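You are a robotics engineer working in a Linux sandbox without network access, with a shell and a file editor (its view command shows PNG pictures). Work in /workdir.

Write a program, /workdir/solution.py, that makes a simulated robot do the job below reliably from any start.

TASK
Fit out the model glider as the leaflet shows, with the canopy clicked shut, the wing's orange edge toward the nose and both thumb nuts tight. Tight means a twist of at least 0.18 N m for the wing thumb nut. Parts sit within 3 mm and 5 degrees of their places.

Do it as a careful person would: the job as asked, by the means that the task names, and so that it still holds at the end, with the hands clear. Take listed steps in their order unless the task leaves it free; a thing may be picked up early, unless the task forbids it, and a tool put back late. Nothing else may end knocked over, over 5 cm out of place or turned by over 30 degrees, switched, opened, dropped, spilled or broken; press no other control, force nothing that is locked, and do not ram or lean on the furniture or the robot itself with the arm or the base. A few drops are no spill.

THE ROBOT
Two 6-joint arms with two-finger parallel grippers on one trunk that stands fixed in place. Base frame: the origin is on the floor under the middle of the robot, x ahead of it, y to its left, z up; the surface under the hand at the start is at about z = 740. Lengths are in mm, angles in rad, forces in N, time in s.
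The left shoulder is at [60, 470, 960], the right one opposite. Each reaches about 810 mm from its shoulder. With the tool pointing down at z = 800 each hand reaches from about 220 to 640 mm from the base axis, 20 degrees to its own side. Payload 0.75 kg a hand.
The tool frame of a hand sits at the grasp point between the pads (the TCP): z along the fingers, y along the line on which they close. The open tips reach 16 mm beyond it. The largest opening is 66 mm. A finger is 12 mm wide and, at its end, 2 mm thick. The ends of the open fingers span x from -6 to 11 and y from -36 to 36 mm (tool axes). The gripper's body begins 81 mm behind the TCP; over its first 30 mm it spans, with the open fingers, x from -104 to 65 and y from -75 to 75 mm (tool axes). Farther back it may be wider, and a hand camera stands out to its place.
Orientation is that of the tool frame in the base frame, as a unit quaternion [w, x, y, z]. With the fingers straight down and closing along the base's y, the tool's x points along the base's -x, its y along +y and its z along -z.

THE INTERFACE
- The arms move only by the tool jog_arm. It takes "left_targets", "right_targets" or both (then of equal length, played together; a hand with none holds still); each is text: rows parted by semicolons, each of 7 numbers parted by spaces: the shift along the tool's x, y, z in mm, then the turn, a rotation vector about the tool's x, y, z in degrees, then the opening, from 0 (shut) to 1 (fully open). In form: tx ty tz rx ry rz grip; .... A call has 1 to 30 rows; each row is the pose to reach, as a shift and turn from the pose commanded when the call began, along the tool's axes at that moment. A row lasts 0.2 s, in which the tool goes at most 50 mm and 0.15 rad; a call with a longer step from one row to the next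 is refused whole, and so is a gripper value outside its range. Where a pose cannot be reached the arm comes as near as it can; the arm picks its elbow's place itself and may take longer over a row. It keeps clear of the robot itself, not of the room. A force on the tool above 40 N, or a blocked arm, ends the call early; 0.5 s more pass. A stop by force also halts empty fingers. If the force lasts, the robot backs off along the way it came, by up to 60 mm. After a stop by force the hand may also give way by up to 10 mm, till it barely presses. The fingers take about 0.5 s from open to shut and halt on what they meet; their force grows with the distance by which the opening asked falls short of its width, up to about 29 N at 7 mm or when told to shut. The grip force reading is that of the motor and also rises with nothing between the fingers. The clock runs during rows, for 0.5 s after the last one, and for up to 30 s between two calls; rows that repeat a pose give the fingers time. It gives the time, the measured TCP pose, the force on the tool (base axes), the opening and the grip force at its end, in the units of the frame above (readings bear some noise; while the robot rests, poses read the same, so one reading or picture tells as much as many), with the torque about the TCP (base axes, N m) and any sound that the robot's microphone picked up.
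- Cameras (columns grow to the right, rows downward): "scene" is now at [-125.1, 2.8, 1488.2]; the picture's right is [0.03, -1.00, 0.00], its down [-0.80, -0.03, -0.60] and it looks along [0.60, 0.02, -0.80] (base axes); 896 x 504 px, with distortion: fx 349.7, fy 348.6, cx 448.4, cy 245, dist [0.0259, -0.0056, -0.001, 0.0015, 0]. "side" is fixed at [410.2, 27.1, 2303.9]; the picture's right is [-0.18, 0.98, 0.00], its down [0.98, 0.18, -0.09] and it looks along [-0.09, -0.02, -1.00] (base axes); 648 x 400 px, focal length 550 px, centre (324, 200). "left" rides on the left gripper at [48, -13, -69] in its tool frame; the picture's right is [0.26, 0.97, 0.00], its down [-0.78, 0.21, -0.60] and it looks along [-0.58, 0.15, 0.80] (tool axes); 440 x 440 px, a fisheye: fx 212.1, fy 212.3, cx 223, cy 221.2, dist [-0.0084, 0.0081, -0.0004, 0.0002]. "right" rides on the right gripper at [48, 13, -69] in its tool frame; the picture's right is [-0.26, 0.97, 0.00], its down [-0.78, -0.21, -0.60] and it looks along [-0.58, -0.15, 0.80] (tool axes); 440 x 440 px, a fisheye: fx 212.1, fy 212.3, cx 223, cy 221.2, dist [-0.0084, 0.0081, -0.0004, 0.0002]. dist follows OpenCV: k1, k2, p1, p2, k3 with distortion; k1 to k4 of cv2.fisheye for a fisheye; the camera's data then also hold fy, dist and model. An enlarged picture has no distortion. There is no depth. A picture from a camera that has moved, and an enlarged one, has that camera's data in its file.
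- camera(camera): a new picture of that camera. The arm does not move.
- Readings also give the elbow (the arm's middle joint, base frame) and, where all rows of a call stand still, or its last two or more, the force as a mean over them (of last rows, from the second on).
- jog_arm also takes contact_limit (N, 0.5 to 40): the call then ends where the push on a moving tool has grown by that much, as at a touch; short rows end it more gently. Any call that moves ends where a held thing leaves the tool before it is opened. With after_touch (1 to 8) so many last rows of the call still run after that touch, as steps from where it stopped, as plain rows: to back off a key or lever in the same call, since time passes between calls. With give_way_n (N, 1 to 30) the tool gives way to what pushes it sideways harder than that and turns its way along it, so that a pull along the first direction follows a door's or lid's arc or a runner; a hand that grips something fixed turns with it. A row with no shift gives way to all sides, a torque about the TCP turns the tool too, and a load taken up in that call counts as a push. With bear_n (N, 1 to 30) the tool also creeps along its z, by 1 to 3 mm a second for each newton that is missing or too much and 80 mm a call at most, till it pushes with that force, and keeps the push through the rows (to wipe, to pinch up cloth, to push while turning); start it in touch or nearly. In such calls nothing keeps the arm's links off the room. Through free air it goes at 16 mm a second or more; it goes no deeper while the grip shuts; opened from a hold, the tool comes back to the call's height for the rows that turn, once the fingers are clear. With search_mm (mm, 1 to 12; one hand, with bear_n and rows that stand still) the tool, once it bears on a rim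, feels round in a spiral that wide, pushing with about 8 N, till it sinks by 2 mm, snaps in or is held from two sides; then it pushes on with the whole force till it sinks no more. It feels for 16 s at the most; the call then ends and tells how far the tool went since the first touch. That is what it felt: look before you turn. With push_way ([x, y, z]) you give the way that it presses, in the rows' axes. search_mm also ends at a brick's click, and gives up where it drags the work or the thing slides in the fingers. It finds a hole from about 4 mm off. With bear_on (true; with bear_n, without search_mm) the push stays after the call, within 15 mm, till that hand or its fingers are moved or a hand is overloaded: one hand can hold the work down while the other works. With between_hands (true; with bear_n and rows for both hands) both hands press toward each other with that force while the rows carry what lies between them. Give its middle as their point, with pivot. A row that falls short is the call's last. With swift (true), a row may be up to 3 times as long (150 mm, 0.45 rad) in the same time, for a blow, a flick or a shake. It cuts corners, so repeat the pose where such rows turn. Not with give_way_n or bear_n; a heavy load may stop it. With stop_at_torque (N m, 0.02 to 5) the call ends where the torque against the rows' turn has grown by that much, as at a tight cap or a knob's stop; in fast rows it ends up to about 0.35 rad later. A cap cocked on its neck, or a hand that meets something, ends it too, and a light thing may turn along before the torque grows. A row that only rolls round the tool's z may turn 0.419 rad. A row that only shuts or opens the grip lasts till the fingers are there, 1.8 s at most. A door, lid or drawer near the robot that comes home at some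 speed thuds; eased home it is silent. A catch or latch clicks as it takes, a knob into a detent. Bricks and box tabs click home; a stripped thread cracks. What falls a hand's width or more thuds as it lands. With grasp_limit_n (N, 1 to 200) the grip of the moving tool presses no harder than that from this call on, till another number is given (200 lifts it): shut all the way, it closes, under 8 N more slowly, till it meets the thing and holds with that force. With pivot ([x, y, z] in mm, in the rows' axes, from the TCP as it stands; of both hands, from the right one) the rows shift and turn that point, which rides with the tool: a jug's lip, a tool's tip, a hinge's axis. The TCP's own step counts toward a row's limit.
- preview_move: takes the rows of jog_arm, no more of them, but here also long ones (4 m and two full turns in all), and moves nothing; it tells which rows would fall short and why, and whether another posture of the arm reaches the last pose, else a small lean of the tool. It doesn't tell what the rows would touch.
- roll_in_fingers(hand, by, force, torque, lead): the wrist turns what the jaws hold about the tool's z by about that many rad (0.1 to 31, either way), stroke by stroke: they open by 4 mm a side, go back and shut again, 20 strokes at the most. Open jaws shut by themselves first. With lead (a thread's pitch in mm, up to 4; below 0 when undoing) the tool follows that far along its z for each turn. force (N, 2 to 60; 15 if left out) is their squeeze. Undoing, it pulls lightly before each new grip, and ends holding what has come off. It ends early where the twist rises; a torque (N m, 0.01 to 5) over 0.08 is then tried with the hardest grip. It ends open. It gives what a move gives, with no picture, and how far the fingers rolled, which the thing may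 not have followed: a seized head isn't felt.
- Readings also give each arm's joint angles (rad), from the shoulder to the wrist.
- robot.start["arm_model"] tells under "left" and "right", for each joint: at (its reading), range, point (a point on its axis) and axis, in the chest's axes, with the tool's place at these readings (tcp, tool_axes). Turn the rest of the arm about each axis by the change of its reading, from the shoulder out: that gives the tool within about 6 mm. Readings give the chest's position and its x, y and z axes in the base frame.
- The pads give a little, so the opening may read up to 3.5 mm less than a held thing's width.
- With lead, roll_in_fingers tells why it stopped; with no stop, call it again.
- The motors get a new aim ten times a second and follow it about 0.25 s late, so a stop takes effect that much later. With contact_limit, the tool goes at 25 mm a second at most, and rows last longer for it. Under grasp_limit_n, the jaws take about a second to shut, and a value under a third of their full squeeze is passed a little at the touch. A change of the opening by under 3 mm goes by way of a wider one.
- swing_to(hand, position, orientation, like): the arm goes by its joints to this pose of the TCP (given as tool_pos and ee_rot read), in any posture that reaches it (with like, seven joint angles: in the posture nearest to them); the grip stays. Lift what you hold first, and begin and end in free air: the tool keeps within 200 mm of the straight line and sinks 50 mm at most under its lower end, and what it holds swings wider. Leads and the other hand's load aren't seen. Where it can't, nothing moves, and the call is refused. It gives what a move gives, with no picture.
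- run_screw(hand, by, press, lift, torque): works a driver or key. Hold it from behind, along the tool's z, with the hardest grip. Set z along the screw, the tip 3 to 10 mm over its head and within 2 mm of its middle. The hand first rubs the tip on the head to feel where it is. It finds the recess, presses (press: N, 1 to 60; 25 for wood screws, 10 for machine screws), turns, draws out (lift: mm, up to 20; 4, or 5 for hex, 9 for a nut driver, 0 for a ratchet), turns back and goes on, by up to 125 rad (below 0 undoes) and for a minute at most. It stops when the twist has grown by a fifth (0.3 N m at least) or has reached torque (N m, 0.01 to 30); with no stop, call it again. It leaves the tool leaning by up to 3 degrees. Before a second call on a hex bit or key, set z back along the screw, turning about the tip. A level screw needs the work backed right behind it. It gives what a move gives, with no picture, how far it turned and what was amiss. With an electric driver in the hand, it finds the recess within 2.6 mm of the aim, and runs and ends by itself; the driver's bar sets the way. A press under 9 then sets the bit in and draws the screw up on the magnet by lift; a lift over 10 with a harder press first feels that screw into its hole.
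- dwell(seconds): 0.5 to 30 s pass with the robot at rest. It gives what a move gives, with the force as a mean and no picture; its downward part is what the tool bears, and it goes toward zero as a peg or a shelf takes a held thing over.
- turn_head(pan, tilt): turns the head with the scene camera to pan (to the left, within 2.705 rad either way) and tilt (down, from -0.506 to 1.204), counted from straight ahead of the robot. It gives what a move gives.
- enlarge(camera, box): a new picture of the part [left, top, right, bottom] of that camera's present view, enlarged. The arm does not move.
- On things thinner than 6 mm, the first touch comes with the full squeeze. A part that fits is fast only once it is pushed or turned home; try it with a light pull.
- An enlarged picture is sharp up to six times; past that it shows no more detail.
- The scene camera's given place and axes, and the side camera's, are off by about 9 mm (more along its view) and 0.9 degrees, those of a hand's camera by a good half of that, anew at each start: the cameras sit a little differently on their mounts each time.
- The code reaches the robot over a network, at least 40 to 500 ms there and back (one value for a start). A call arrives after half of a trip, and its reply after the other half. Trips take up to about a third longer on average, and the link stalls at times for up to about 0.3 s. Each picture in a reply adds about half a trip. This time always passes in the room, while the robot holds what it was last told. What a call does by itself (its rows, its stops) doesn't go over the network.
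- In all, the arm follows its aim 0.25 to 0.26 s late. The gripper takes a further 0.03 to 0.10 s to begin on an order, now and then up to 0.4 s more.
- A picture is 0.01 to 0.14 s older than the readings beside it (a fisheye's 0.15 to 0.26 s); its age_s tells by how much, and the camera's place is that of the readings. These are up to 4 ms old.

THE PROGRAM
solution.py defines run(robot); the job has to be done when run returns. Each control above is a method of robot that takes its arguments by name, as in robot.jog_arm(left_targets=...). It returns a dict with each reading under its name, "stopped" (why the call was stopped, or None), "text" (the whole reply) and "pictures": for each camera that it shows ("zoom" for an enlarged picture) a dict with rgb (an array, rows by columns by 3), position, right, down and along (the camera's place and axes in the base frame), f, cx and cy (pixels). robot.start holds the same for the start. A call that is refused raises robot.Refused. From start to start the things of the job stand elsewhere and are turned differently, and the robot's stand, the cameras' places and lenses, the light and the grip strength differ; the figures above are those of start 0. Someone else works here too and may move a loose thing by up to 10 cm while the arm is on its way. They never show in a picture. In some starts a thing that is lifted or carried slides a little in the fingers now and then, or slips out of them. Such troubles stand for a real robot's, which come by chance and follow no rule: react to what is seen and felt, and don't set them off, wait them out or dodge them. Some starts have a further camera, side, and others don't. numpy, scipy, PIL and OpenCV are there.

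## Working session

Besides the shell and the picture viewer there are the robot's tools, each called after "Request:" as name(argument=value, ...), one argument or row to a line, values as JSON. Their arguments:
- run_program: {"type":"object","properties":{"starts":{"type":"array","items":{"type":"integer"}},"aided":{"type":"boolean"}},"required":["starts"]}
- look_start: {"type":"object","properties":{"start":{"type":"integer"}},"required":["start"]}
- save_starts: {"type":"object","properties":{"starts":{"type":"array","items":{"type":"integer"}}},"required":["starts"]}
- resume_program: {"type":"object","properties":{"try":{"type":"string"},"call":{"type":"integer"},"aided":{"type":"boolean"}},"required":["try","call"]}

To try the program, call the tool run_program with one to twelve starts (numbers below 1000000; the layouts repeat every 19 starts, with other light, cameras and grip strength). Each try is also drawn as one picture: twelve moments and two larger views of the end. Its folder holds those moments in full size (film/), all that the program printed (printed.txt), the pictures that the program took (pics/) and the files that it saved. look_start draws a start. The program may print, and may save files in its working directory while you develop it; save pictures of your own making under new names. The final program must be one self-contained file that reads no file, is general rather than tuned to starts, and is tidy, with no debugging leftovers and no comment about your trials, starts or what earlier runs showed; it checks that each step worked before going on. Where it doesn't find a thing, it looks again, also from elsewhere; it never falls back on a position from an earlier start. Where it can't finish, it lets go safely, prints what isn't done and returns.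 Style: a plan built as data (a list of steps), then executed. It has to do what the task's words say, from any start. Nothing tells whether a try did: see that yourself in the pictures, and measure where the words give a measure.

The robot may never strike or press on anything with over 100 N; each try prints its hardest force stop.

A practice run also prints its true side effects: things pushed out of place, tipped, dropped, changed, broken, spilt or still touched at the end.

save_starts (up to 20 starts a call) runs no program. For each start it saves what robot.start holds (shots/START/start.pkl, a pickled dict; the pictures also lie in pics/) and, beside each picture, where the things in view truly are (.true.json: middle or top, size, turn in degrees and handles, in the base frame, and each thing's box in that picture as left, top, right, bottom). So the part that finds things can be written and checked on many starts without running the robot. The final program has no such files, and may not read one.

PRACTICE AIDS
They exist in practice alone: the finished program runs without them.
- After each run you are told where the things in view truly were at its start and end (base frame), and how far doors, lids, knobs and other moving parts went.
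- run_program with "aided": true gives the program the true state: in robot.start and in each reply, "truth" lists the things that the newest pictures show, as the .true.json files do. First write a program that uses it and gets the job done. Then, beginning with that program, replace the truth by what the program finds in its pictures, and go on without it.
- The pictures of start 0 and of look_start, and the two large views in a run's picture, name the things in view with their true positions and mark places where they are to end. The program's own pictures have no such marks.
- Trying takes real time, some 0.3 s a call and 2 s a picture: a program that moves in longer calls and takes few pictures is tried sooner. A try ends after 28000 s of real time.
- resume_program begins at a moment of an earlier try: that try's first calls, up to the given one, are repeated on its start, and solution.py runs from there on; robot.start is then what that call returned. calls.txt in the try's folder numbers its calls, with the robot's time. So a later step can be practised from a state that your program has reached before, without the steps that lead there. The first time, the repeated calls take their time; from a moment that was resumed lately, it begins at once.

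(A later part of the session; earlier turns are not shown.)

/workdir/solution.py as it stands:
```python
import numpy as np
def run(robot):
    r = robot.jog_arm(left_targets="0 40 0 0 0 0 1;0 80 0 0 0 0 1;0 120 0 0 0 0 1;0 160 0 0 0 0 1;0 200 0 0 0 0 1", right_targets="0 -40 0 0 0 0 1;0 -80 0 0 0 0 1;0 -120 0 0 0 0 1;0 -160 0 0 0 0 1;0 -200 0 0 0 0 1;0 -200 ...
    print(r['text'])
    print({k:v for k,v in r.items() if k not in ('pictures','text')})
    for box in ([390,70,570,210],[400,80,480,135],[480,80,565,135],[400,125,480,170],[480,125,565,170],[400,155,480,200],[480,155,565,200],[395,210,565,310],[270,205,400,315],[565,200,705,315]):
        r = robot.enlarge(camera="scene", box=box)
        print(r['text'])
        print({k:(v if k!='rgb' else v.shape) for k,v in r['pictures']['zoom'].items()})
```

View /workdir/runs/002_start0/pics/002_zoom.png

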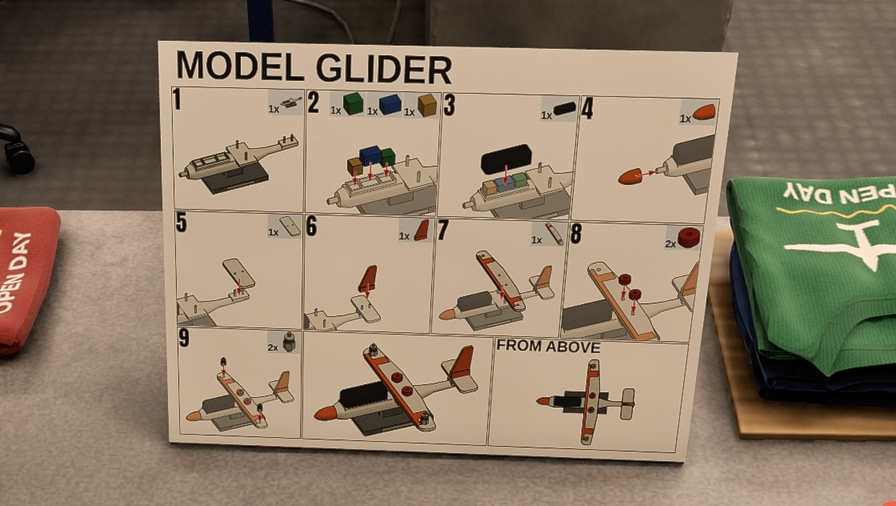

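View /workdir/runs/002_start0/pics/009_zoom.png

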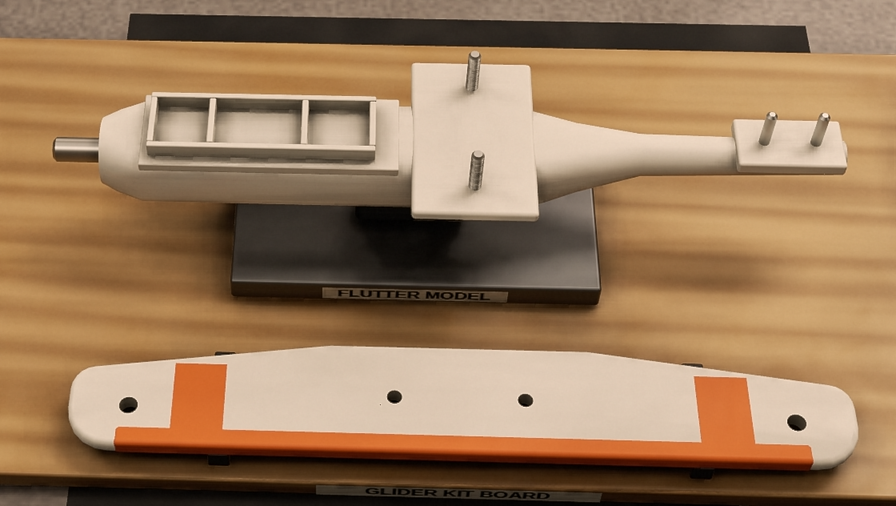

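View /workdir/runs/002_start0/pics/010_zoom.png

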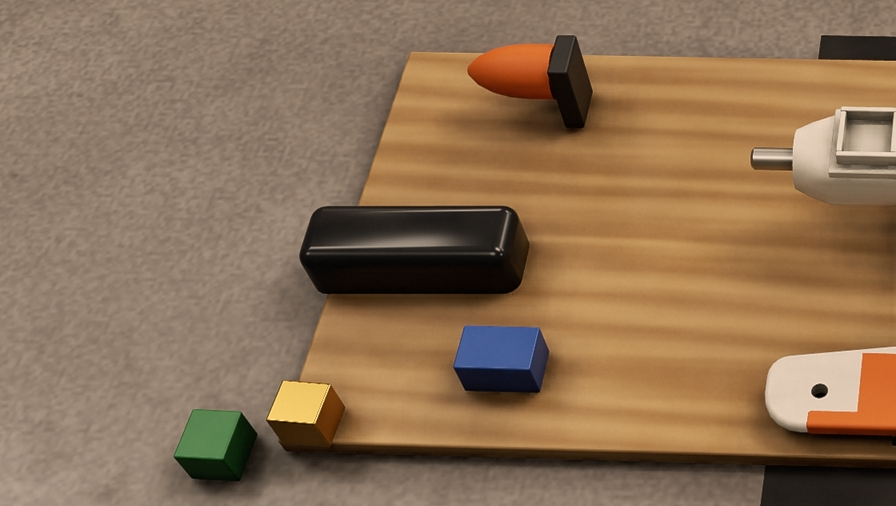

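View /workdir/runs/002_start0/pics/011_zoom.png

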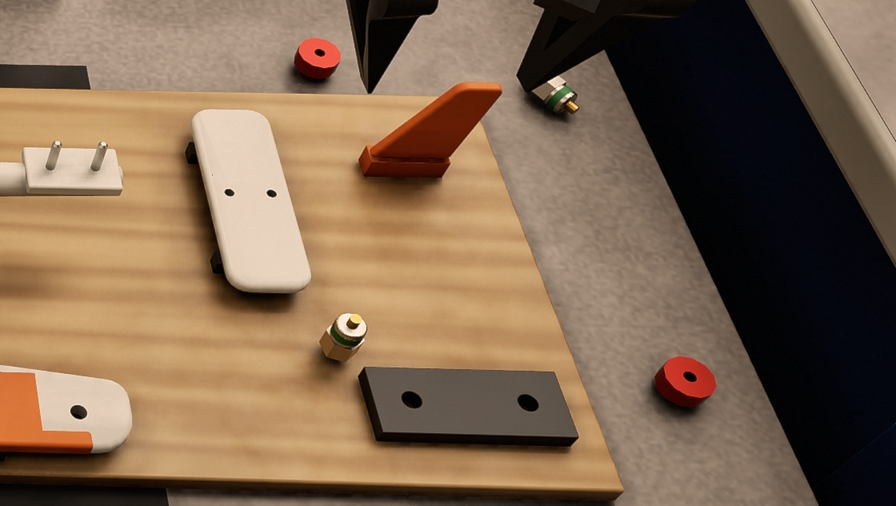

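View /workdir/runs/002_start0/film.png

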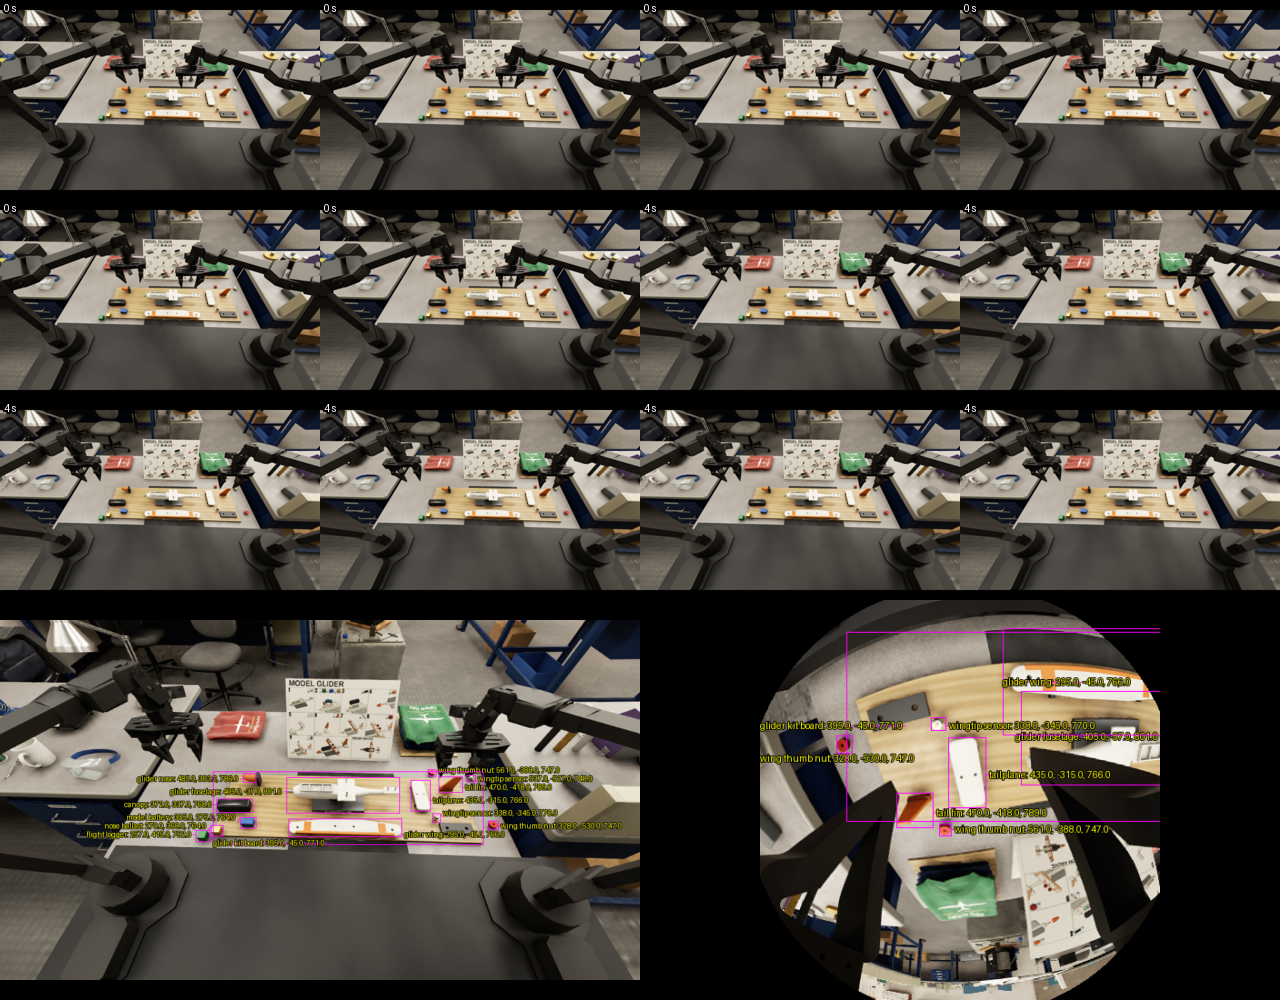

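View /workdir/runs/002_start0/pics/003_zoom.png

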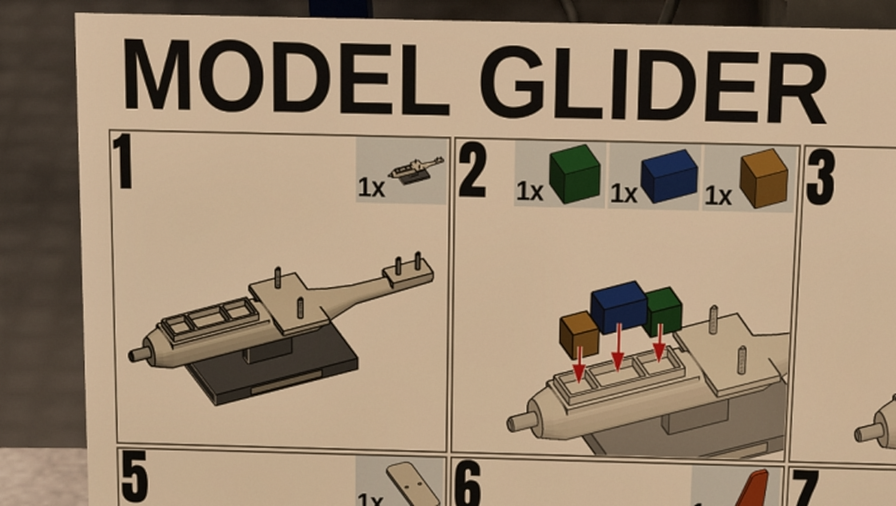

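View /workdir/runs/002_start0/pics/004_zoom.png

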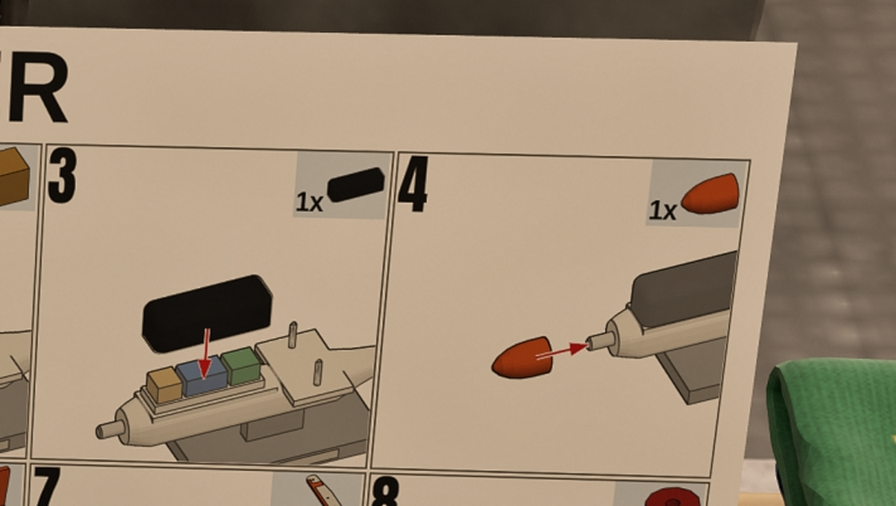

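View /workdir/runs/002_start0/pics/007_zoom.png

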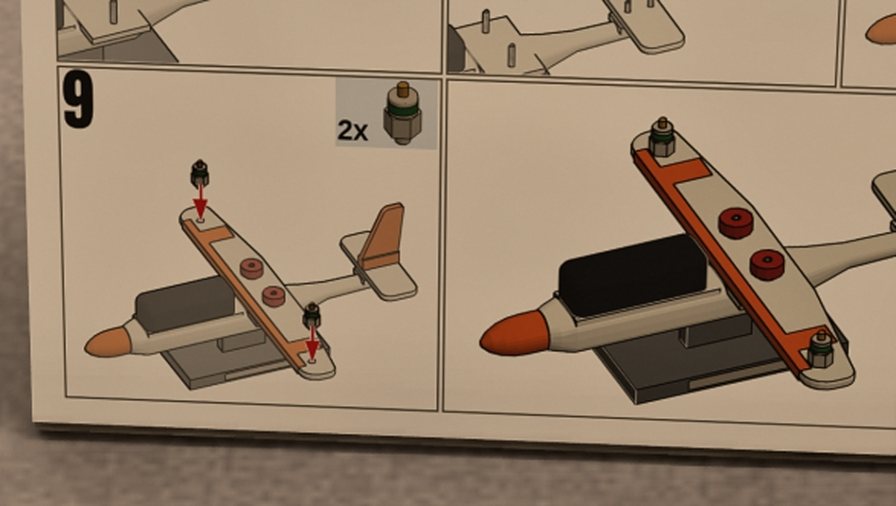

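View /workdir/runs/002_start0/pics/006_zoom.png

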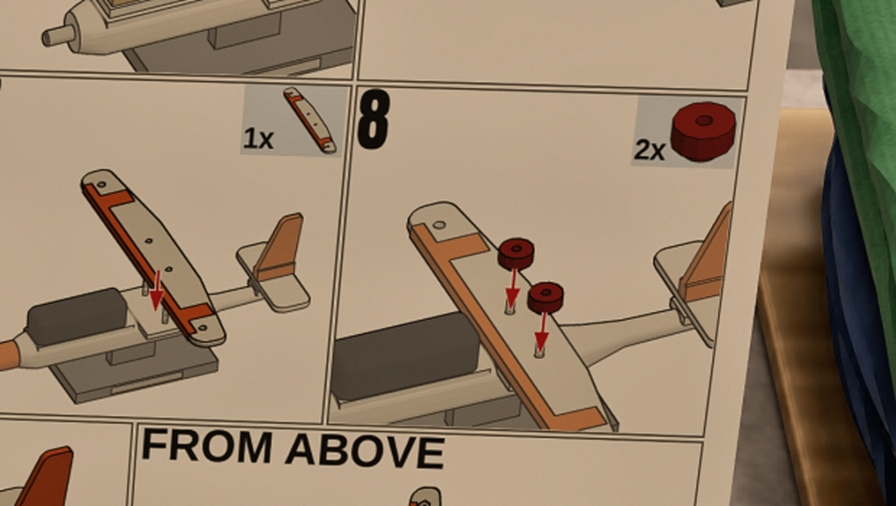

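```bash
cd /workdir; python3 -c "
import pickle, json, glob
import numpy as np
from collections import defaultdict
D=defaultdict(list)
for i in range(19):
    seen={}
    for f in glob.glob(f'shots/{i}/pics/*.true.json'):
        for th in json.load(open(f))['things']:
            seen[(th['name'],tuple(th['centre']))]=th
    b=[t for t in seen.values() if t['name']=='glider kit board'][0]
    for t in seen.values():
        D[t['name']].append((i,int(t['centre'][0]),int(t['centre'][1]),int(t['centre'][0]-b['centre'][0]),int(t['centre'][1]-b['centre'][1]),int(t['centre'][2]),int(t['yaw']),t['tilt']))
for k,v in D.items():
    print(k)
    print('  '+' | '.join(f'{x[0]}:({x[1]},{x[2]}) rel({x[3]},{x[4]}) z{x[5]} y{x[6]} t{x[7]}' if k in('glider kit board','glider leaflet') else f'{x[0]}:({x[3]},{x[4]},{x[5]}) y{x[6]} t{x[7]}' for x in v))
"
```

```text
glider fuselage
  0:(10,8,801) y-90 t0 | 1:(10,8,801) y-90 t0 | 2:(10,8,801) y-90 t0 | 3:(10,8,801) y-90 t0 | 4:(10,8,801) y-90 t0 | 5:(10,8,801) y-90 t0 | 6:(10,8,801) y-90 t0 | 7:(10,8,801) y-90 t0 | 8:(10,8,801) y-90 t0 | 9:(10,8,801) y-90 t0 | 10:(10,8,801) y-90 t0 | 11:(10,8,801) y-90 t0 | 12:(10,8,801) y-90 t0 | 13:(10,8,801) y-90 t0 | 14:(10,8,801) y-90 t0 | 15:(10,8,801) y-90 t0 | 16:(10,8,801) y-90 t0 | 17:(10,8,801) y-90 t0 | 18:(10,8,801) y-90 t0
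nose ballast
  0:(-125,413,764) y-4 t0 | 1:(163,427,753) y-57 t90 | 2:(56,412,764) y119 t0 | 3:(2,471,752) y65 t0 | 4:(-102,456,753) y-166 t90 | 5:(-22,428,764) y12 t0 | 6:(30,419,764) y-47 t0 | 7:(25,425,764) y-144 t0 | 8:(-131,336,764) y175 t0 | 9:(-81,459,752) y165 t0 | 10:(4,407,764) y-7 t0 | 11:(-13,476,752) y-98 t0 | 12:(-17,472,752) y135 t0 | 13:(56,401,764) y108 t0 | 14:(-132,414,764) y-176 t0 | 15:(-119,481,752) y14 t0 | 16:(-71,460,752) y141 t0 | 17:(-60,407,764) y-166 t0 | 18:(-10,425,764) y25 t0
model battery
  0:(-90,320,764) y-90 t0 | 1:(-132,414,764) y-3 t0 | 2:(171,401,753) y79 t90 | 3:(32,384,764) y-156 t0 | 4:(-90,320,764) y-90 t0 | 5:(99,445,759) y130 t21 | 6:(-156,349,758) y27 t17 | 7:(-109,460,753) y-19 t90 | 8:(-133,417,764) y100 t0 | 9:(-28,353,764) y61 t0 | 10:(-97,413,764) y-45 t0 | 11:(18,342,764) y-122 t0 | 12:(-152,344,758) y4 t22 | 13:(22,345,764) y147 t0 | 14:(-18,344,764) y-175 t0 | 15:(-111,343,764) y-161 t0 | 16:(39,465,753) y-170 t90 | 17:(-6,371,764) y-83 t0 | 18:(-132,347,764) y-32 t0
flight logger
  0:(-138,460,752) y-2 t0 | 1:(-4,334,764) y102 t0 | 2:(-86,464,752) y-21 t0 | 3:(-90,245,764) y-90 t0 | 4:(-90,245,764) y-90 t0 | 5:(-83,354,764) y-112 t0 | 6:(-99,462,753) y171 t90 | 7:(83,401,764) y83 t0 | 8:(-30,354,764) y-100 t0 | 9:(-124,335,764) y107 t0 | 10:(35,233,764) y-158 t0 | 11:(-62,457,752) y160 t0 | 12:(-90,245,764) y-90 t0 | 13:(-90,245,764) y-90 t0 | 14:(36,318,764) y-92 t0 | 15:(-125,448,754) y157 t90 | 16:(-152,433,752) y11 t0 | 17:(22,459,753) y138 t90 | 18:(-90,245,764) y-90 t0
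glider wing
  0:(-100,0,766) y0 t0 | 1:(-100,0,766) y0 t0 | 2:(-100,1,766) y0 t0 | 3:(-100,0,766) y0 t0 | 4:(-100,0,766) y0 t0 | 5:(-100,0,766) y0 t0 | 6:(-100,0,766) y0 t0 | 7:(-100,0,766) y0 t0 | 8:(-100,0,766) y0 t0 | 9:(-100,0,766) y0 t0 | 10:(-100,-1,766) y0 t0 | 11:(-100,0,766) y0 t0 | 12:(-100,0,766) y0 t0 | 13:(-100,0,766) y0 t0 | 14:(-100,0,766) y0 t0 | 15:(-100,0,766) y0 t0 | 16:(-100,0,766) y0 t0 | 17:(-100,0,766) y0 t0 | 18:(-100,0,766) y0 t0
wingtip sensor
  0:(142,-482,748) y-58 t90 | 0:(-57,-300,770) y101 t0 | 1:(-117,-228,770) y-61 t0 | 1:(102,-197,770) y-89 t0 | 2:(168,-286,758) y-6 t0 | 2:(84,-475,758) y-26 t0 | 3:(-48,-324,770) y-170 t0 | 3:(-38,-419,770) y143 t0 | 4:(-43,-470,758) y-91 t0 | 4:(168,-283,758) y-85 t0 | 5:(-132,-243,770) y145 t0 | 5:(162,-328,758) y156 t0 | 6:(74,-216,770) y168 t0 | 6:(96,-453,758) y-151 t0 | 7:(157,-322,758) y-43 t0 | 7:(68,-205,770) y-19 t0 | 8:(-76,-449,758) y-121 t0 | 8:(38,-396,770) y149 t0 | 9:(-77,-274,770) y58 t0 | 9:(-107,-228,770) y120 t0 | 10:(22,-468,758) y97 t0 | 10:(90,-463,758) y-79 t0 | 11:(-61,-478,748) y7 t90 | 11:(114,-343,770) y178 t0 | 12:(56,-206,770) y159 t0 | 12:(92,-170,770) y-64 t0 | 13:(-156,-248,758) y107 t0 | 13:(63,-445,758) y-109 t0 | 14:(170,-271,758) y169 t0 | 14:(-74,-467,758) y77 t0 | 15:(-84,-260,770) y27 t0 | 15:(-133,-208,770) y136 t0 | 16:(131,-349,770) y-124 t0 | 16:(115,-393,770) y45 t0 | 17:(-98,-443,751) y159 t110 | 17:(43,-395,770) y-109 t0 | 18:(-95,-237,770) y16 t0 | 18:(8,-451,758) y93 t0
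tailplane
  0:(40,-270,766) y-90 t0 | 1:(40,-270,766) y-90 t0 | 2:(38,-270,766) y-90 t0 | 3:(40,-270,766) y-90 t0 | 4:(40,-270,766) y-90 t0 | 5:(40,-270,766) y-90 t0 | 6:(40,-270,766) y-90 t0 | 7:(40,-270,766) y-90 t0 | 8:(40,-270,766) y-90 t0 | 9:(40,-270,766) y-90 t0 | 10:(42,-270,766) y-90 t0 | 11:(40,-270,766) y-90 t0 | 12:(40,-270,766) y-90 t0 | 13:(40,-270,766) y-90 t0 | 14:(40,-270,766) y-90 t0 | 15:(40,-270,766) y-90 t0 | 16:(40,-270,766) y-90 t0 | 17:(40,-270,766) y-90 t0 | 18:(40,-270,766) y-90 t0
tail fin
  0:(75,-373,789) y-90 t0 | 1:(75,-373,789) y-90 t0 | 2:(72,-373,789) y-90 t0 | 3:(75,-373,789) y-90 t0 | 4:(75,-373,789) y-90 t0 | 5:(75,-373,789) y-90 t0 | 6:(75,-373,789) y-90 t0 | 7:(75,-373,789) y-90 t0 | 8:(75,-373,789) y-90 t0 | 9:(75,-373,789) y-90 t0 | 10:(78,-373,789) y-90 t0 | 11:(75,-373,789) y-90 t0 | 12:(75,-373,789) y-90 t0 | 13:(75,-373,789) y-90 t0 | 14:(75,-373,789) y-90 t0 | 15:(75,-373,789) y-90 t0 | 16:(75,-373,789) y-90 t0 | 17:(75,-373,789) y-90 t0 | 18:(75,-373,789) y-90 t0
glider nose
  0:(90,348,786) y89 t90 | 1:(90,348,786) y89 t90 | 2:(93,348,785) y88 t90 | 3:(90,348,786) y89 t90 | 4:(90,348,786) y89 t90 | 5:(90,348,785) y88 t90 | 6:(90,348,785) y88 t90 | 7:(90,348,785) y88 t90 | 8:(90,348,786) y89 t90 | 9:(90,348,786) y89 t90 | 10:(87,349,785) y89 t90 | 11:(90,348,786) y88 t90 | 12:(90,348,786) y88 t90 | 13:(90,348,785) y88 t90 | 14:(90,348,785) y89 t90 | 15:(90,348,786) y89 t90 | 16:(90,348,786) y88 t90 | 17:(90,348,786) y89 t90 | 18:(90,348,785) y89 t90
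canopy
  0:(-23,382,768) y92 t0 | 1:(22,464,764) y77 t7 | 2:(-39,395,768) y1 t0 | 3:(-91,400,768) y-23 t0 | 4:(-6,438,767) y31 t13 | 5:(-5,320,768) y-90 t0 | 6:(-42,455,765) y-77 t8 | 7:(-45,426,768) y-81 t0 | 8:(-4,472,756) y-14 t0 | 9:(11,463,764) y-130 t8 | 10:(-8,320,768) y-90 t0 | 11:(-102,390,768) y-174 t0 | 12:(-5,320,768) y-90 t0 | 13:(-112,439,767) y-37 t12 | 14:(59,453,765) y-139 t9 | 15:(3,448,764) y165 t14 | 16:(-5,320,768) y-90 t0 | 17:(-110,462,756) y-4 t0 | 18:(-5,320,768) y-90 t0
wing thumb nut
  0:(-67,-485,747) y-116 t0 | 0:(166,-343,747) y29 t0 | 1:(158,-264,747) y-157 t0 | 1:(-153,-283,747) y54 t0 | 2:(-21,-475,747) y75 t0 | 2:(-109,-438,752) y-44 t58 | 3:(5,-496,747) y40 t0 | 3:(-155,-194,747) y-9 t0 | 4:(146,-247,750) y99 t28 | 4:(-37,-324,759) y-66 t0 | 5:(-58,-458,747) y-138 t0 | 5:(127,-145,759) y-106 t0 | 6:(-81,-478,747) y-30 t0 | 6:(177,-317,747) y-119 t180 | 7:(112,-453,747) y-88 t0 | 7:(30,-401,759) y113 t0 | 8:(-99,-286,759) y169 t0 | 8:(10,-491,747) y118 t0 | 9:(32,-412,759) y-164 t0 | 9:(-136,-473,747) y-114 t0 | 10:(-56,-464,747) y-32 t0 | 10:(201,-313,747) y-37 t0 | 11:(91,-147,759) y167 t0 | 11:(16,-447,747) y74 t0 | 12:(-101,-460,747) y-134 t0 | 12:(-54,-462,747) y101 t0 | 13:(10,-412,759) y176 t0 | 13:(-128,-444,752) y-33 t90 | 14:(122,-392,759) y112 t0 | 14:(-147,-387,750) y120 t43 | 15:(175,-191,747) y176 t0 | 15:(-148,-320,752) y90 t90 | 16:(160,-395,747) y-146 t0 | 16:(-150,-330,747) y131 t0 | 17:(-48,-484,747) y134 t0 | 17:(-110,-224,759) y-1 t0 | 18:(155,-212,747) y120 t0 | 18:(83,-470,747) y111 t0
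glider kit board
  0:(395,-45) rel(0,0) z771 y-90 t0 | 1:(495,-95) rel(0,0) z771 y-90 t0 | 2:(351,-94) rel(0,0) z771 y-90 t0 | 3:(445,-95) rel(0,0) z771 y-90 t0 | 4:(395,-45) rel(0,0) z771 y-90 t0 | 5:(495,-45) rel(0,0) z771 y-90 t0 | 6:(395,-45) rel(0,0) z771 y-90 t0 | 7:(395,-95) rel(0,0) z771 y-90 t0 | 8:(395,5) rel(0,0) z771 y-90 t0 | 9:(495,55) rel(0,0) z771 y-90 t0 | 10:(381,55) rel(0,0) z771 y-90 t0 | 11:(395,-95) rel(0,0) z771 y-90 t0 | 12:(345,-95) rel(0,0) z771 y-90 t0 | 13:(395,-45) rel(0,0) z771 y-90 t0 | 14:(495,5) rel(0,0) z771 y-90 t0 | 15:(395,-45) rel(0,0) z771 y-90 t0 | 16:(445,55) rel(0,0) z771 y-90 t0 | 17:(395,-45) rel(0,0) z771 y-90 t0 | 18:(345,-95) rel(0,0) z771 y-90 t0
glider leaflet
  0:(726,-30) rel(331,15) z873 y-92 t0 | 2:(669,-93) rel(318,1) z873 y-87 t0 | 4:(723,-54) rel(328,-9) z873 y-91 t0 | 6:(723,-45) rel(328,0) z873 y-84 t0 | 10:(724,45) rel(343,-10) z873 y-90 t0 | 11:(704,-86) rel(309,9) z873 y-90 t0 | 12:(681,-96) rel(336,-1) z873 y-96 t0 | 18:(664,-107) rel(319,-12) z873 y-91 t0
folded blue t-shirt
  12:(397,-354,779) y91 t0
```

```bash
cd /workdir; mkdir -p w; python3 -c "
import pickle, numpy as np, cv2
ims=[]
for i in range(19):
    s=pickle.load(open(f'shots/{i}/start.pkl','rb'))
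    p=s['pictures']['scene']
    print(i,p['position'],p['along'],p['f'],p['cx'],p['cy'],s['head pan, tilt'],s['chest position'],s['left_tool_pos'],s['right_tool_pos'],list(s['pictures']), s['pictures']['left']['f'])
    im=p['rgb'][130:360,220:760,::-1].copy()
    cv2.putText(im,str(i),(5,20),0,0.7,(0,255,255),2)
    ims.append(im)
ims+= [ims[0]*0]*2
cv2.imwrite('w/all.png',np.vstack([np.hstack(ims[k:k+3]) for k in range(0,21,3)]))
"
```

```text
0 [-125.1    2.8 1488.2] [ 0.6037  0.0204 -0.7969] 349.7 448.4 245.0 [0.033, 0.922] [0.2, 0.1, 959.9] [313.8, 164.7, 1050.5] [333.1, -116.1, 996.6] ['scene', 'right', 'left', 'side'] 212.1
1 [-126.6   15.7 1488. ] [ 0.5913  0.1157 -0.7981] 332.5 448.4 245.0 [0.194, 0.923] [-0.1, -0.2, 960.0] [332.2, 121.3, 1038.5] [305.0, -180.2, 1097.6] ['scene', 'right', 'left', 'side'] 212.1
2 [-135.9  -13.1 1477.8] [ 0.4834 -0.0887 -0.8709] 329.8 448.4 245.0 [-0.182, 1.058] [-0.0, -0.2, 960.1] [348.8, 51.1, 1020.3] [342.8, -240.0, 1077.7] ['scene', 'right', 'left', 'side'] 212.1
3 [-138.1  -26.9 1479.4] [ 0.4756 -0.1855 -0.8599] 321.6 448.4 245.0 [-0.372, 1.035] [0.0, 0.0, 960.1] [341.4, 92.5, 1026.6] [372.5, -313.0, 1069.8] ['scene', 'right', 'left', 'side'] 212.1
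4 [-126.8    7.6 1486.3] [ 0.5835  0.0554 -0.8102] 406.3 448.4 245.0 [0.094, 0.944] [-0.1, 0.1, 960.1] [338.5, 101.6, 996.0] [261.9, -122.5, 1087.1] ['scene', 'right', 'left', 'side'] 212.1
5 [-117.2  -16.  1501.5] [ 0.7071 -0.126  -0.6958] 423.4 448.4 245.0 [-0.176, 0.77] [0.0, 0.2, 960.1] [368.5, 196.5, 997.5] [324.7, -139.2, 1051.8] ['scene', 'right', 'left', 'side'] 212.1
6 [-120.2   12.1 1495.8] [ 0.6666  0.0936 -0.7395] 329.0 448.4 245.0 [0.14, 0.833] [-0.0, 0.1, 960.0] [278.0, 82.3, 1065.0] [377.0, -177.6, 997.2] ['scene', 'right', 'left', 'side'] 212.1
7 [-133.6    2.8 1478.9] [ 0.5042  0.0193 -0.8634] 351.2 448.4 245.0 [0.038, 1.042] [0.0, 0.0, 959.8] [283.2, 60.5, 1073.2] [288.7, -205.3, 1118.4] ['scene', 'right', 'left', 'side'] 212.1
8 [-127.5   11.4 1486.2] [ 0.5782  0.0831 -0.8117] 428.4 448.4 245.0 [0.143, 0.948] [-0.2, -0.0, 960.1] [325.7, 139.4, 1057.8] [269.9, -102.2, 1079.2] ['scene', 'right', 'left', 'side'] 212.1
9 [-1.2200e+02 -3.0000e-01  1.4921e+03] [ 0.6408 -0.0022 -0.7677] 324.4 448.4 245.0 [-0.003, 0.874] [-0.1, 0.1, 960.0] [347.5, 232.5, 1084.5] [339.2, -93.5, 996.3] ['scene', 'right', 'left', 'side'] 212.1
10 [-119.6   -4.3 1495.6] [ 0.6702 -0.0329 -0.7414] 343.4 448.4 245.0 [-0.049, 0.836] [0.2, 0.0, 959.9] [324.7, 140.8, 996.9] [279.5, -70.2, 1045.0] ['scene', 'right', 'left', 'side'] 212.1
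11 [-1.2640e+02  7.0000e-01  1.4865e+03] [ 0.5872  0.0052 -0.8094] 371.0 448.4 245.0 [0.009, 0.942] [-0.1, -0.2, 960.1] [286.4, 40.4, 1050.2] [358.3, -214.4, 1024.6] ['scene', 'right', 'left', 'side'] 212.1
12 [-131.5  -14.1 1482.3] [ 0.5343 -0.0996 -0.8394] 310.3 448.4 245.0 [-0.185, 0.997] [0.0, -0.1, 960.1] [349.3, 48.4, 995.0] [411.3, -298.3, 1044.5] ['scene', 'right', 'left', 'side'] 212.1
13 [-122.8   14.2 1492.7] [ 0.6371  0.1078 -0.7632] 310.5 448.4 245.0 [0.168, 0.867] [-0.0, -0.0, 960.0] [281.8, 66.3, 1044.0] [396.9, -280.4, 1050.1] ['scene', 'right', 'left', 'side'] 212.1
14 [-113.5   -3.2 1505.8] [ 0.7498 -0.0262 -0.6611] 320.2 448.4 245.0 [-0.035, 0.723] [-0.0, 0.0, 960.1] [339.1, 98.7, 996.4] [320.4, -149.0, 1050.2] ['scene', 'right', 'left', 'side'] 212.1
15 [-141.6   12.2 1472.8] [ 0.42    0.0784 -0.9041] 373.1 448.4 245.0 [0.185, 1.129] [0.0, -0.2, 960.0] [311.3, 168.2, 1051.8] [317.1, -156.1, 1029.9] ['scene', 'right', 'left', 'side'] 212.1
16 [-118.6   14.6 1498.9] [ 0.6888  0.114  -0.7159] 428.6 448.4 245.0 [0.164, 0.798] [-0.0, 0.2, 959.9] [303.8, 182.3, 1117.5] [334.0, -113.5, 996.3] ['scene', 'right', 'left', 'side'] 212.1
17 [-137.2    2.5 1475.5] [ 0.4635  0.0163 -0.8859] 353.4 448.4 245.0 [0.035, 1.089] [0.0, 0.1, 959.8] [318.3, 155.1, 1021.1] [328.9, -128.1, 1026.4] ['scene', 'right', 'left', 'side'] 212.1
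18 [-144.1  -23.6 1472.7] [ 0.4047 -0.1519 -0.9017] 365.7 448.4 245.0 [-0.36, 1.124] [-0.0, -0.1, 960.0] [352.0, 9.1, 994.6] [351.8, -382.6, 1109.7] ['scene', 'right', 'left', 'side'] 212.1
```

View /workdir/w/all.png

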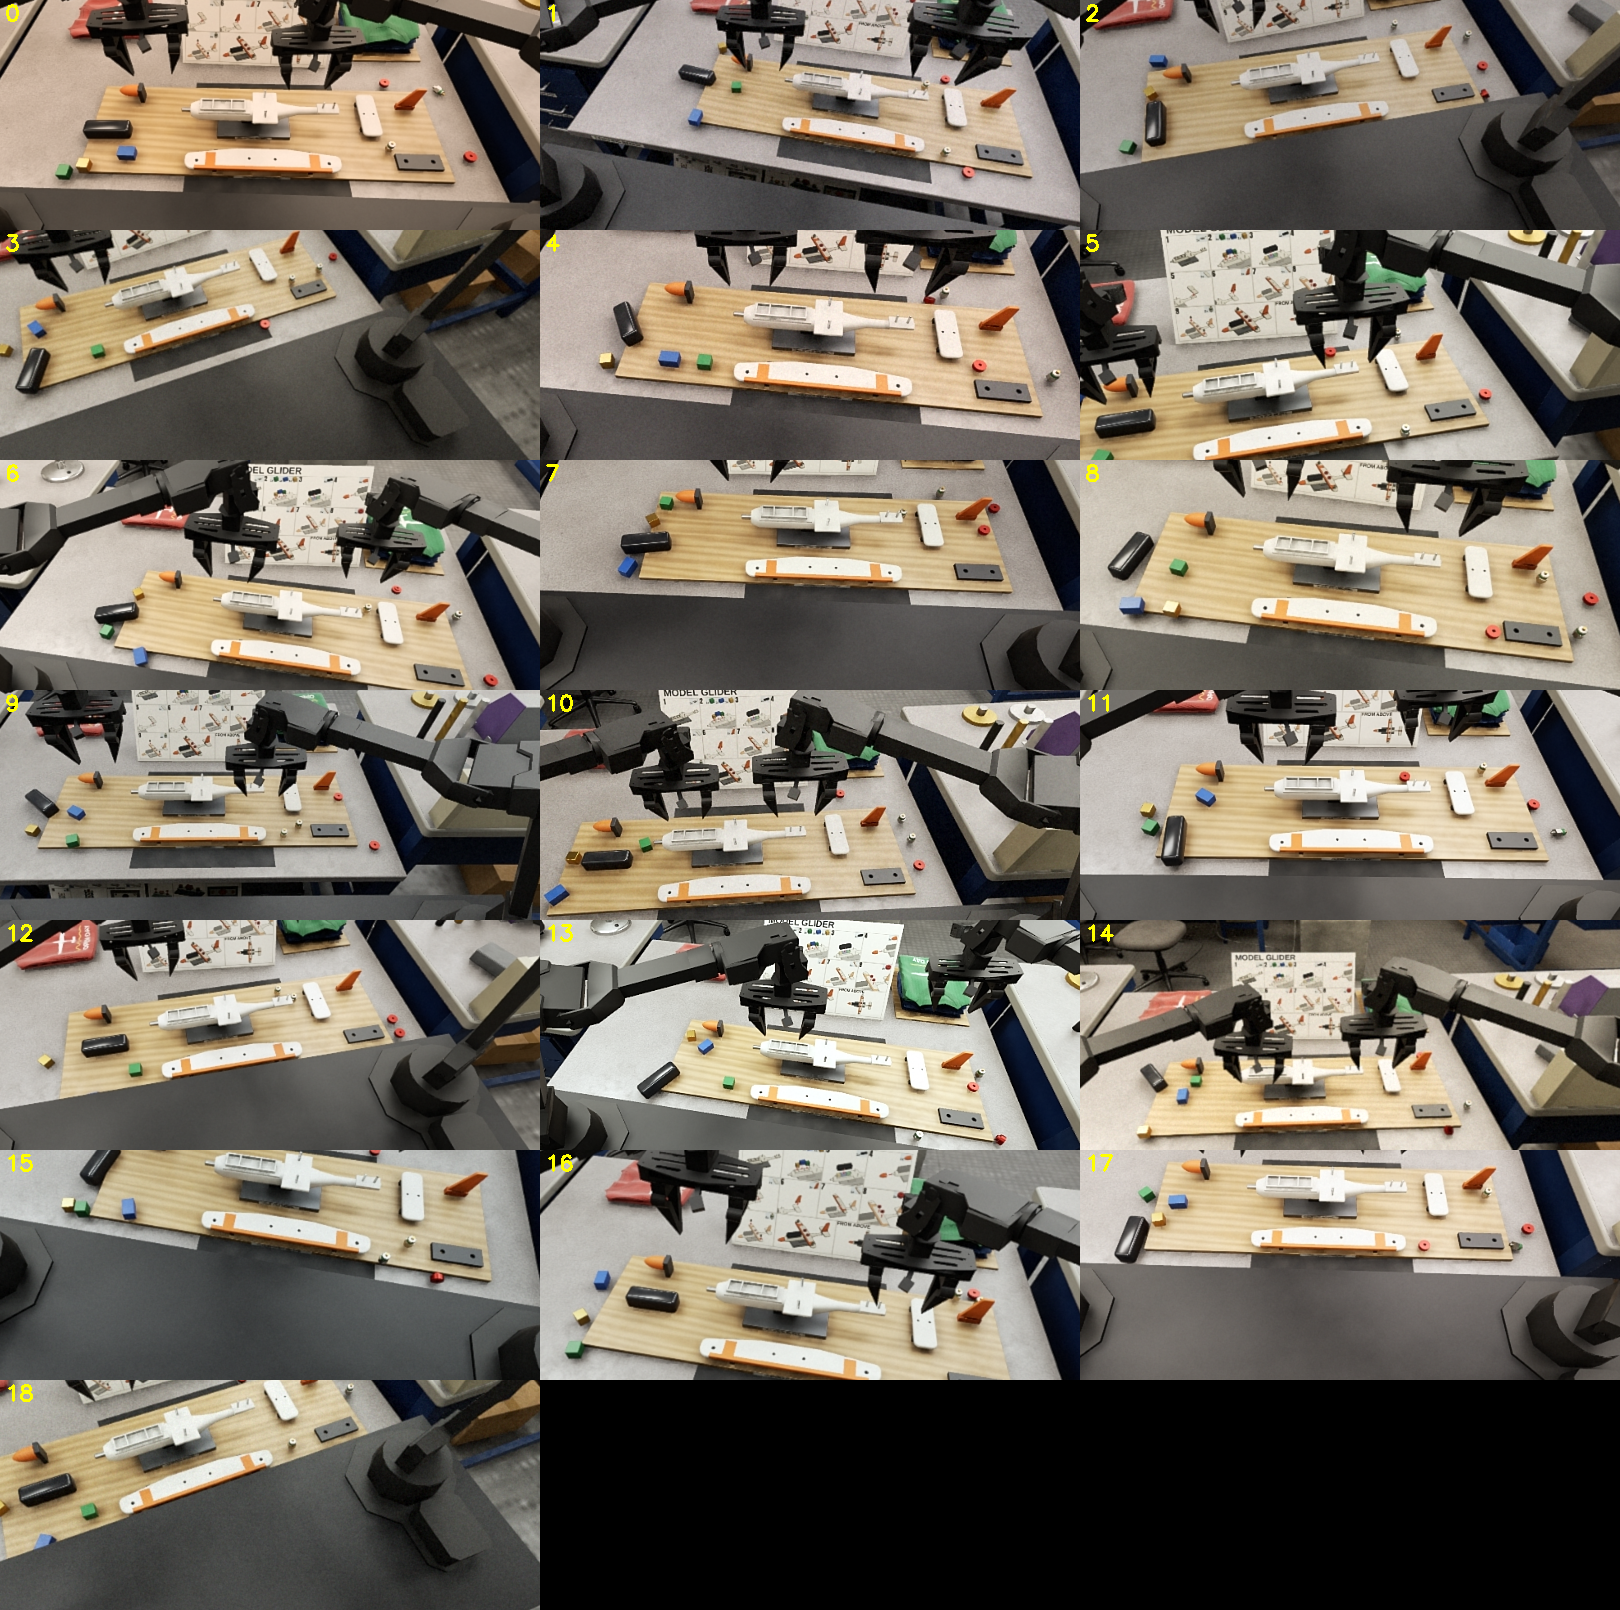

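```bash
cd /workdir; df -h . | tail -1; mkdir -p dev; cat > dev/base.py <<'E'
import numpy as np, pickle, time, os, cv2
from scipy.spatial.transform import Rotation as Rot
def rv2R(v): return Rot.from_rotvec(v).as_matrix()
def R2rv(R): return Rot.from_matrix(R).as_rotvec()
def pose(R,p):
    T=np.eye(4); T[:3,:3]=R; T[:3,3]=p; return T
def q2R(q): return Rot.from_quat([q[1],q[2],q[3],q[0]]).as_matrix()
DOWN=np.diag([-1.,1,-1])
def tool(p,yaw=0,pitch=0,roll=0):
    return pose(rv2R([0,0,np.radians(yaw)])@DOWN@rv2R([0,np.radians(pitch),0])@rv2R([np.radians(roll),0,0]),p)
class Rec:
    def __init__(s,robot):
        s.r=robot; s.log=[('start',{},robot.start,0)]; s.start=robot.start; s.Refused=robot.Refused; s.last=dict(robot.start)
    def __getattr__(s,n):
        f=getattr(s.r,n)
        def g(**k):
            t=time.time(); r=f(**k); s.log.append((n,k,r,time.time()-t)); s.last.update(r); return r
        return g
    def save(s): pickle.dump(s.log,open('log.pkl','wb'))
class Arm:
    def __init__(s,rob,h):
        s.r=rob; s.h=h; s.cmd=s.read(); s.grip=1.0
    def read(s): return pose(q2R(s.r.last[s.h+'_ee_rot']),s.r.last[s.h+'_tool_pos'])
    def rows(s,T,step=40,astep=0.13,grip=None,hold=0):
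        D=np.linalg.inv(s.cmd)@T; v=R2rv(D[:3,:3]); p=D[:3,3]
        n=int(max(1,np.ceil(np.linalg.norm(p)/step),np.ceil(np.linalg.norm(v)/astep)))
        if grip is not None: s.grip=grip
        ks=list(np.arange(1,n+1)/n)+[1]*hold
        return ';'.join(' '.join('%.3f'%x for x in (*(p*k),*np.degrees(v*k),s.grip)) for k in ks)
    def go(s,T,step=40,astep=0.13,grip=None,hold=0,**k):
        r=s.r.jog_arm(**{s.h+'_targets':s.rows(T,step,astep,grip,hold)},**k); s.cmd=T.copy()
        if r['stopped']: print('STOP',r['stopped'])
        return r
    def err(s,T=None):
        T=s.cmd if T is None else T
        M=s.read(); return np.r_[M[:3,3]-T[:3,3],np.degrees(R2rv(M[:3,:3]@T[:3,:3].T))].round(2)
E
cat > dev/e1.py <<'E'
def run(robot):
    print(os.getcwd(), os.cpu_count())
    r=Rec(robot); L=Arm(r,'left'); R=Arm(r,'right')
    try:
        r.turn_head(pan=-0.08,tilt=0.94)
        R.go(tool([330,-420,1050]))
        L.go(tool([330,380,1050]))
        r.camera(camera='scene')
        for box in ([395,205,480,265],[470,205,555,265]):
            r.enlarge(camera='scene',box=box)
        def shot(A,T,boxes=([110,110,330,330],)):
            A.go(T,hold=1); print(A.h,T[:3,3],A.err(),r.last[A.h+'_joint angles'],r.last[A.h+'_wrist_force'])
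            r.camera(camera=A.h)
            for b in boxes:
                z=r.enlarge(camera=A.h,box=b); print(z['text'],z['pictures']['zoom']['rgb'].shape,z['pictures']['zoom']['f'])
        shot(L,tool([405,60,950]))
        shot(L,tool([405,60,890]))
        shot(L,tool([405,60,890],-90))
        shot(L,tool([405,110,880],-90,-20))
        shot(L,tool([405,-30,900],-90))
        shot(L,tool([405,40,900],45))
        # small steps
        T=L.cmd.copy()
        for ax in range(3):
            for d in [1]*8+[-1]*16+[1]*8:
                T=T.copy(); T[ax,3]+=d; L.go(T); print(ax,d,L.read()[:3,3],L.err(),r.last['left_wrist_force'])
        L.go(tool([330,380,1050]))
        shot(R,tool([405,-200,900]))
        shot(R,tool([405,-200,900],90))
        shot(R,tool([405,-60,900],90))
        shot(R,tool([405,-60,900],0))
    finally:
        r.save()
        print([(n,round(t,2)) for n,k,_,t in r.log][:30], sum(x[3] for x in r.log))
E
cat dev/base.py dev/e1.py > solution.py
```

```text
/dev/vda        252G  1.5G   80G   2% /
```

Request:
run_program(
  starts=[0],
)

```text
start 0: the program ran to its end; ended at 125 s after 133 calls; force stops 0; side effects: none; picture: runs/003_start0/film.png
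truly, at the start (base frame, mm): glider fuselage middle [405.0, -37.0, 801.0], turned -90.0 degrees; nose ballast middle [270.0, 368.0, 764.0], turned -4.0 degrees; model battery middle [305.0, 275.0, 764.0], turned -90.0 degrees; flight logger middle [257.0, 415.0, 752.0], turned -2.0 degrees; glider wing middle [295.0, -45.0, 766.0], turned 0.0 degrees; wingtip sensor middle [537.0, -527.0, 748.0], turned -58.0 degrees; wingtip sensor middle [338.0, -345.0, 770.0], turned 101.0 degrees; tailplane middle [435.0, -315.0, 766.0], turned -90.0 degrees; tail fin middle [470.0, -418.0, 789.0], turned -90.0 degrees; glider nose middle [485.0, 303.0, 786.0], turned 89.0 degrees; canopy middle [372.0, 337.0, 768.0], turned 92.0 degrees; wing thumb nut middle [328.0, -530.0, 747.0], turned -116.0 degrees; wing thumb nut middle [561.0, -388.0, 747.0], turned 29.0 degrees; glider kit board middle [395.0, -45.0, 771.0], turned -90.0 degrees; glider leaflet middle [726.0, -30.0, 873.0], turned -92.0 degrees
truly, at the end (base frame, mm): glider fuselage middle [405.0, -37.0, 801.0], turned -90.0 degrees; nose ballast middle [270.0, 368.0, 764.0], turned -4.0 degrees; model battery middle [305.0, 275.0, 764.0], turned -90.0 degrees; flight logger middle [257.0, 415.0, 752.0], turned -2.0 degrees; glider wing middle [295.0, -45.0, 766.0], turned 0.0 degrees; wingtip sensor middle [537.0, -527.0, 748.0], turned -58.0 degrees; wingtip sensor middle [338.0, -345.0, 770.0], turned 101.0 degrees; tailplane middle [435.0, -315.0, 766.0], turned -90.0 degrees; tail fin middle [470.0, -418.0, 789.0], turned -90.0 degrees; glider nose middle [485.0, 303.0, 786.0], turned 89.0 degrees; canopy middle [372.0, 337.0, 768.0], turned 92.0 degrees; wing thumb nut middle [328.0, -530.0, 747.0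], turned -116.0 degrees; wing thumb nut middle [561.0, -388.0, 747.0], turned 29.0 degrees; glider kit board middle [395.0, -45.0, 771.0], turned -90.0 degrees; glider leaflet middle [726.0, -30.0, 873.0], turned -92.0 degrees
36e+00  1.00e-02 -8.00e-02] [4.9, -6.9, 1.0]
2 -1 [404.5  55.2 888.4] [-0.5  15.2  -6.6  -2.47 -0.03 -0.08] [4.5, -6.7, 1.9]
2 -1 [404.4  55.5 887.6] [-6.00e-01  1.55e+01 -6.40e+00 -2.36e+00  1.00e-02 -8.00e-02] [5.4, -6.1, 2.5]
2 -1 [404.3  56.  886.1] [-7.00e-01  1.60e+01 -6.90e+00 -2.36e+00  1.00e-02 -8.00e-02] [3.4, -6.0, 1.6]
2 -1 [404.4  55.9 886.1] [-6.00e-01  1.59e+01 -5.90e+00 -2.36e+00  1.00e-02 -8.00e-02] [1.6, -1.8, 1.2]
2 1 [404.3  56.  886. ] [-7.00e-01  1.60e+01 -7.00e+00 -2.36e+00  1.00e-02 -8.00e-02] [-0.4, 0.0, 0.8]
2 1 [404.3  56.  886. ] [-7.00e-01  1.60e+01 -8.00e+00 -2.36e+00  1.00e-02 -8.00e-02] [2.4, -3.8, -0.1]
2 1 [404.   56.5 885.9] [-1.   16.5  -9.1  -2.3   0.16 -0.08] [2.4, -3.3, 0.4]
2 1 [403.8  56.7 885.9] [ -1.2   16.7  -10.1   -2.3    0.16  -0.08] [3.5, -6.5, -0.2]
2 1 [403.3  57.2 886. ] [ -1.7   17.2  -11.    -1.98   0.3   -0.08] [0.6, -2.2, -0.4]
2 1 [403.   57.6 886.1] [ -2.    17.6  -11.9   -1.88   0.34  -0.08] [1.0, -2.0, -1.2]
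2 1 [403.   57.7 886.2] [ -2.    17.7  -12.8   -1.88   0.34  -0.08] [-0.1, -0.7, -2.6]
2 1 [402.2  58.4 886.4] [ -2.8   18.4  -13.6   -1.71   0.53  -0.08] [0.9, -0.5, -2.0]
right [ 405. -200.  900.] [ 0.3  -2.1   2.5   0.11  0.34  0.11] [0.656, 0.361, 0.0, 1.611, 0.007, 1.173, 0.653] [-6.9, -6.4, 0.2]
1.61 times; it has an f, cx and cy of its own (440, 440, 3) 342.3
right [ 405. -200.  900.] [ 0.6   0.6   1.6   0.49 -0.   -0.4 ] [0.661, 0.363, 0.0, 1.613, 0.007, 1.161, -0.908] [1.1, 1.0, 0.8]
1.61 times; it has an f, cx and cy of its own (440, 440, 3) 342.3
right [405. -60. 900.] [-1.9  -0.7   0.7   0.    0.32  0.08] [0.871, 0.7, 0.0, 1.04, 0.003, 1.405, -0.703] [-9.3, -12.2, -0.8]
1.61 times; it has an f, cx and cy of its own (440, 440, 3) 342.3
right [405. -60. 900.] [0.   1.   1.2  0.11 0.   0.46] [0.871, 0.707, 0.0, 1.025, 0.002, 1.408, 0.86] [0.8, 0.1, 1.1]
1.61 times; it has an f, cx and cy of its own (440, 440, 3) 342.3
[('start', 0), ('turn_head', 1.24), ('jog_arm', 3.02), ('jog_arm', 2.99), ('camera', 3.05), ('enlarge', 1.88), ('enlarge', 1.67), ('jog_arm', 3.19), ('camera', 1.69), ('enlarge', 1.34), ('jog_arm', 1.58), ('camera', 2.52), ('enlarge', 1.39), ('jog_arm', 4.01), ('camera', 1.65), ('enlarge', 1.28), ('jog_arm', 1.63), ('camera', 2.53), ('enlarge', 1.62), ('jog_arm', 2.03), ('camera', 1.38), ('enlarge', 1.06), ('jog_arm', 5.04), ('camera', 2.7), ('enlarge', 1.42), ('jog_arm', 1.24), ('jog_arm', 1.03), ('jog_arm', 1.37), ('jog_arm', 1.25), ('jog_arm', 1.03)] 221.8623583316803
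```

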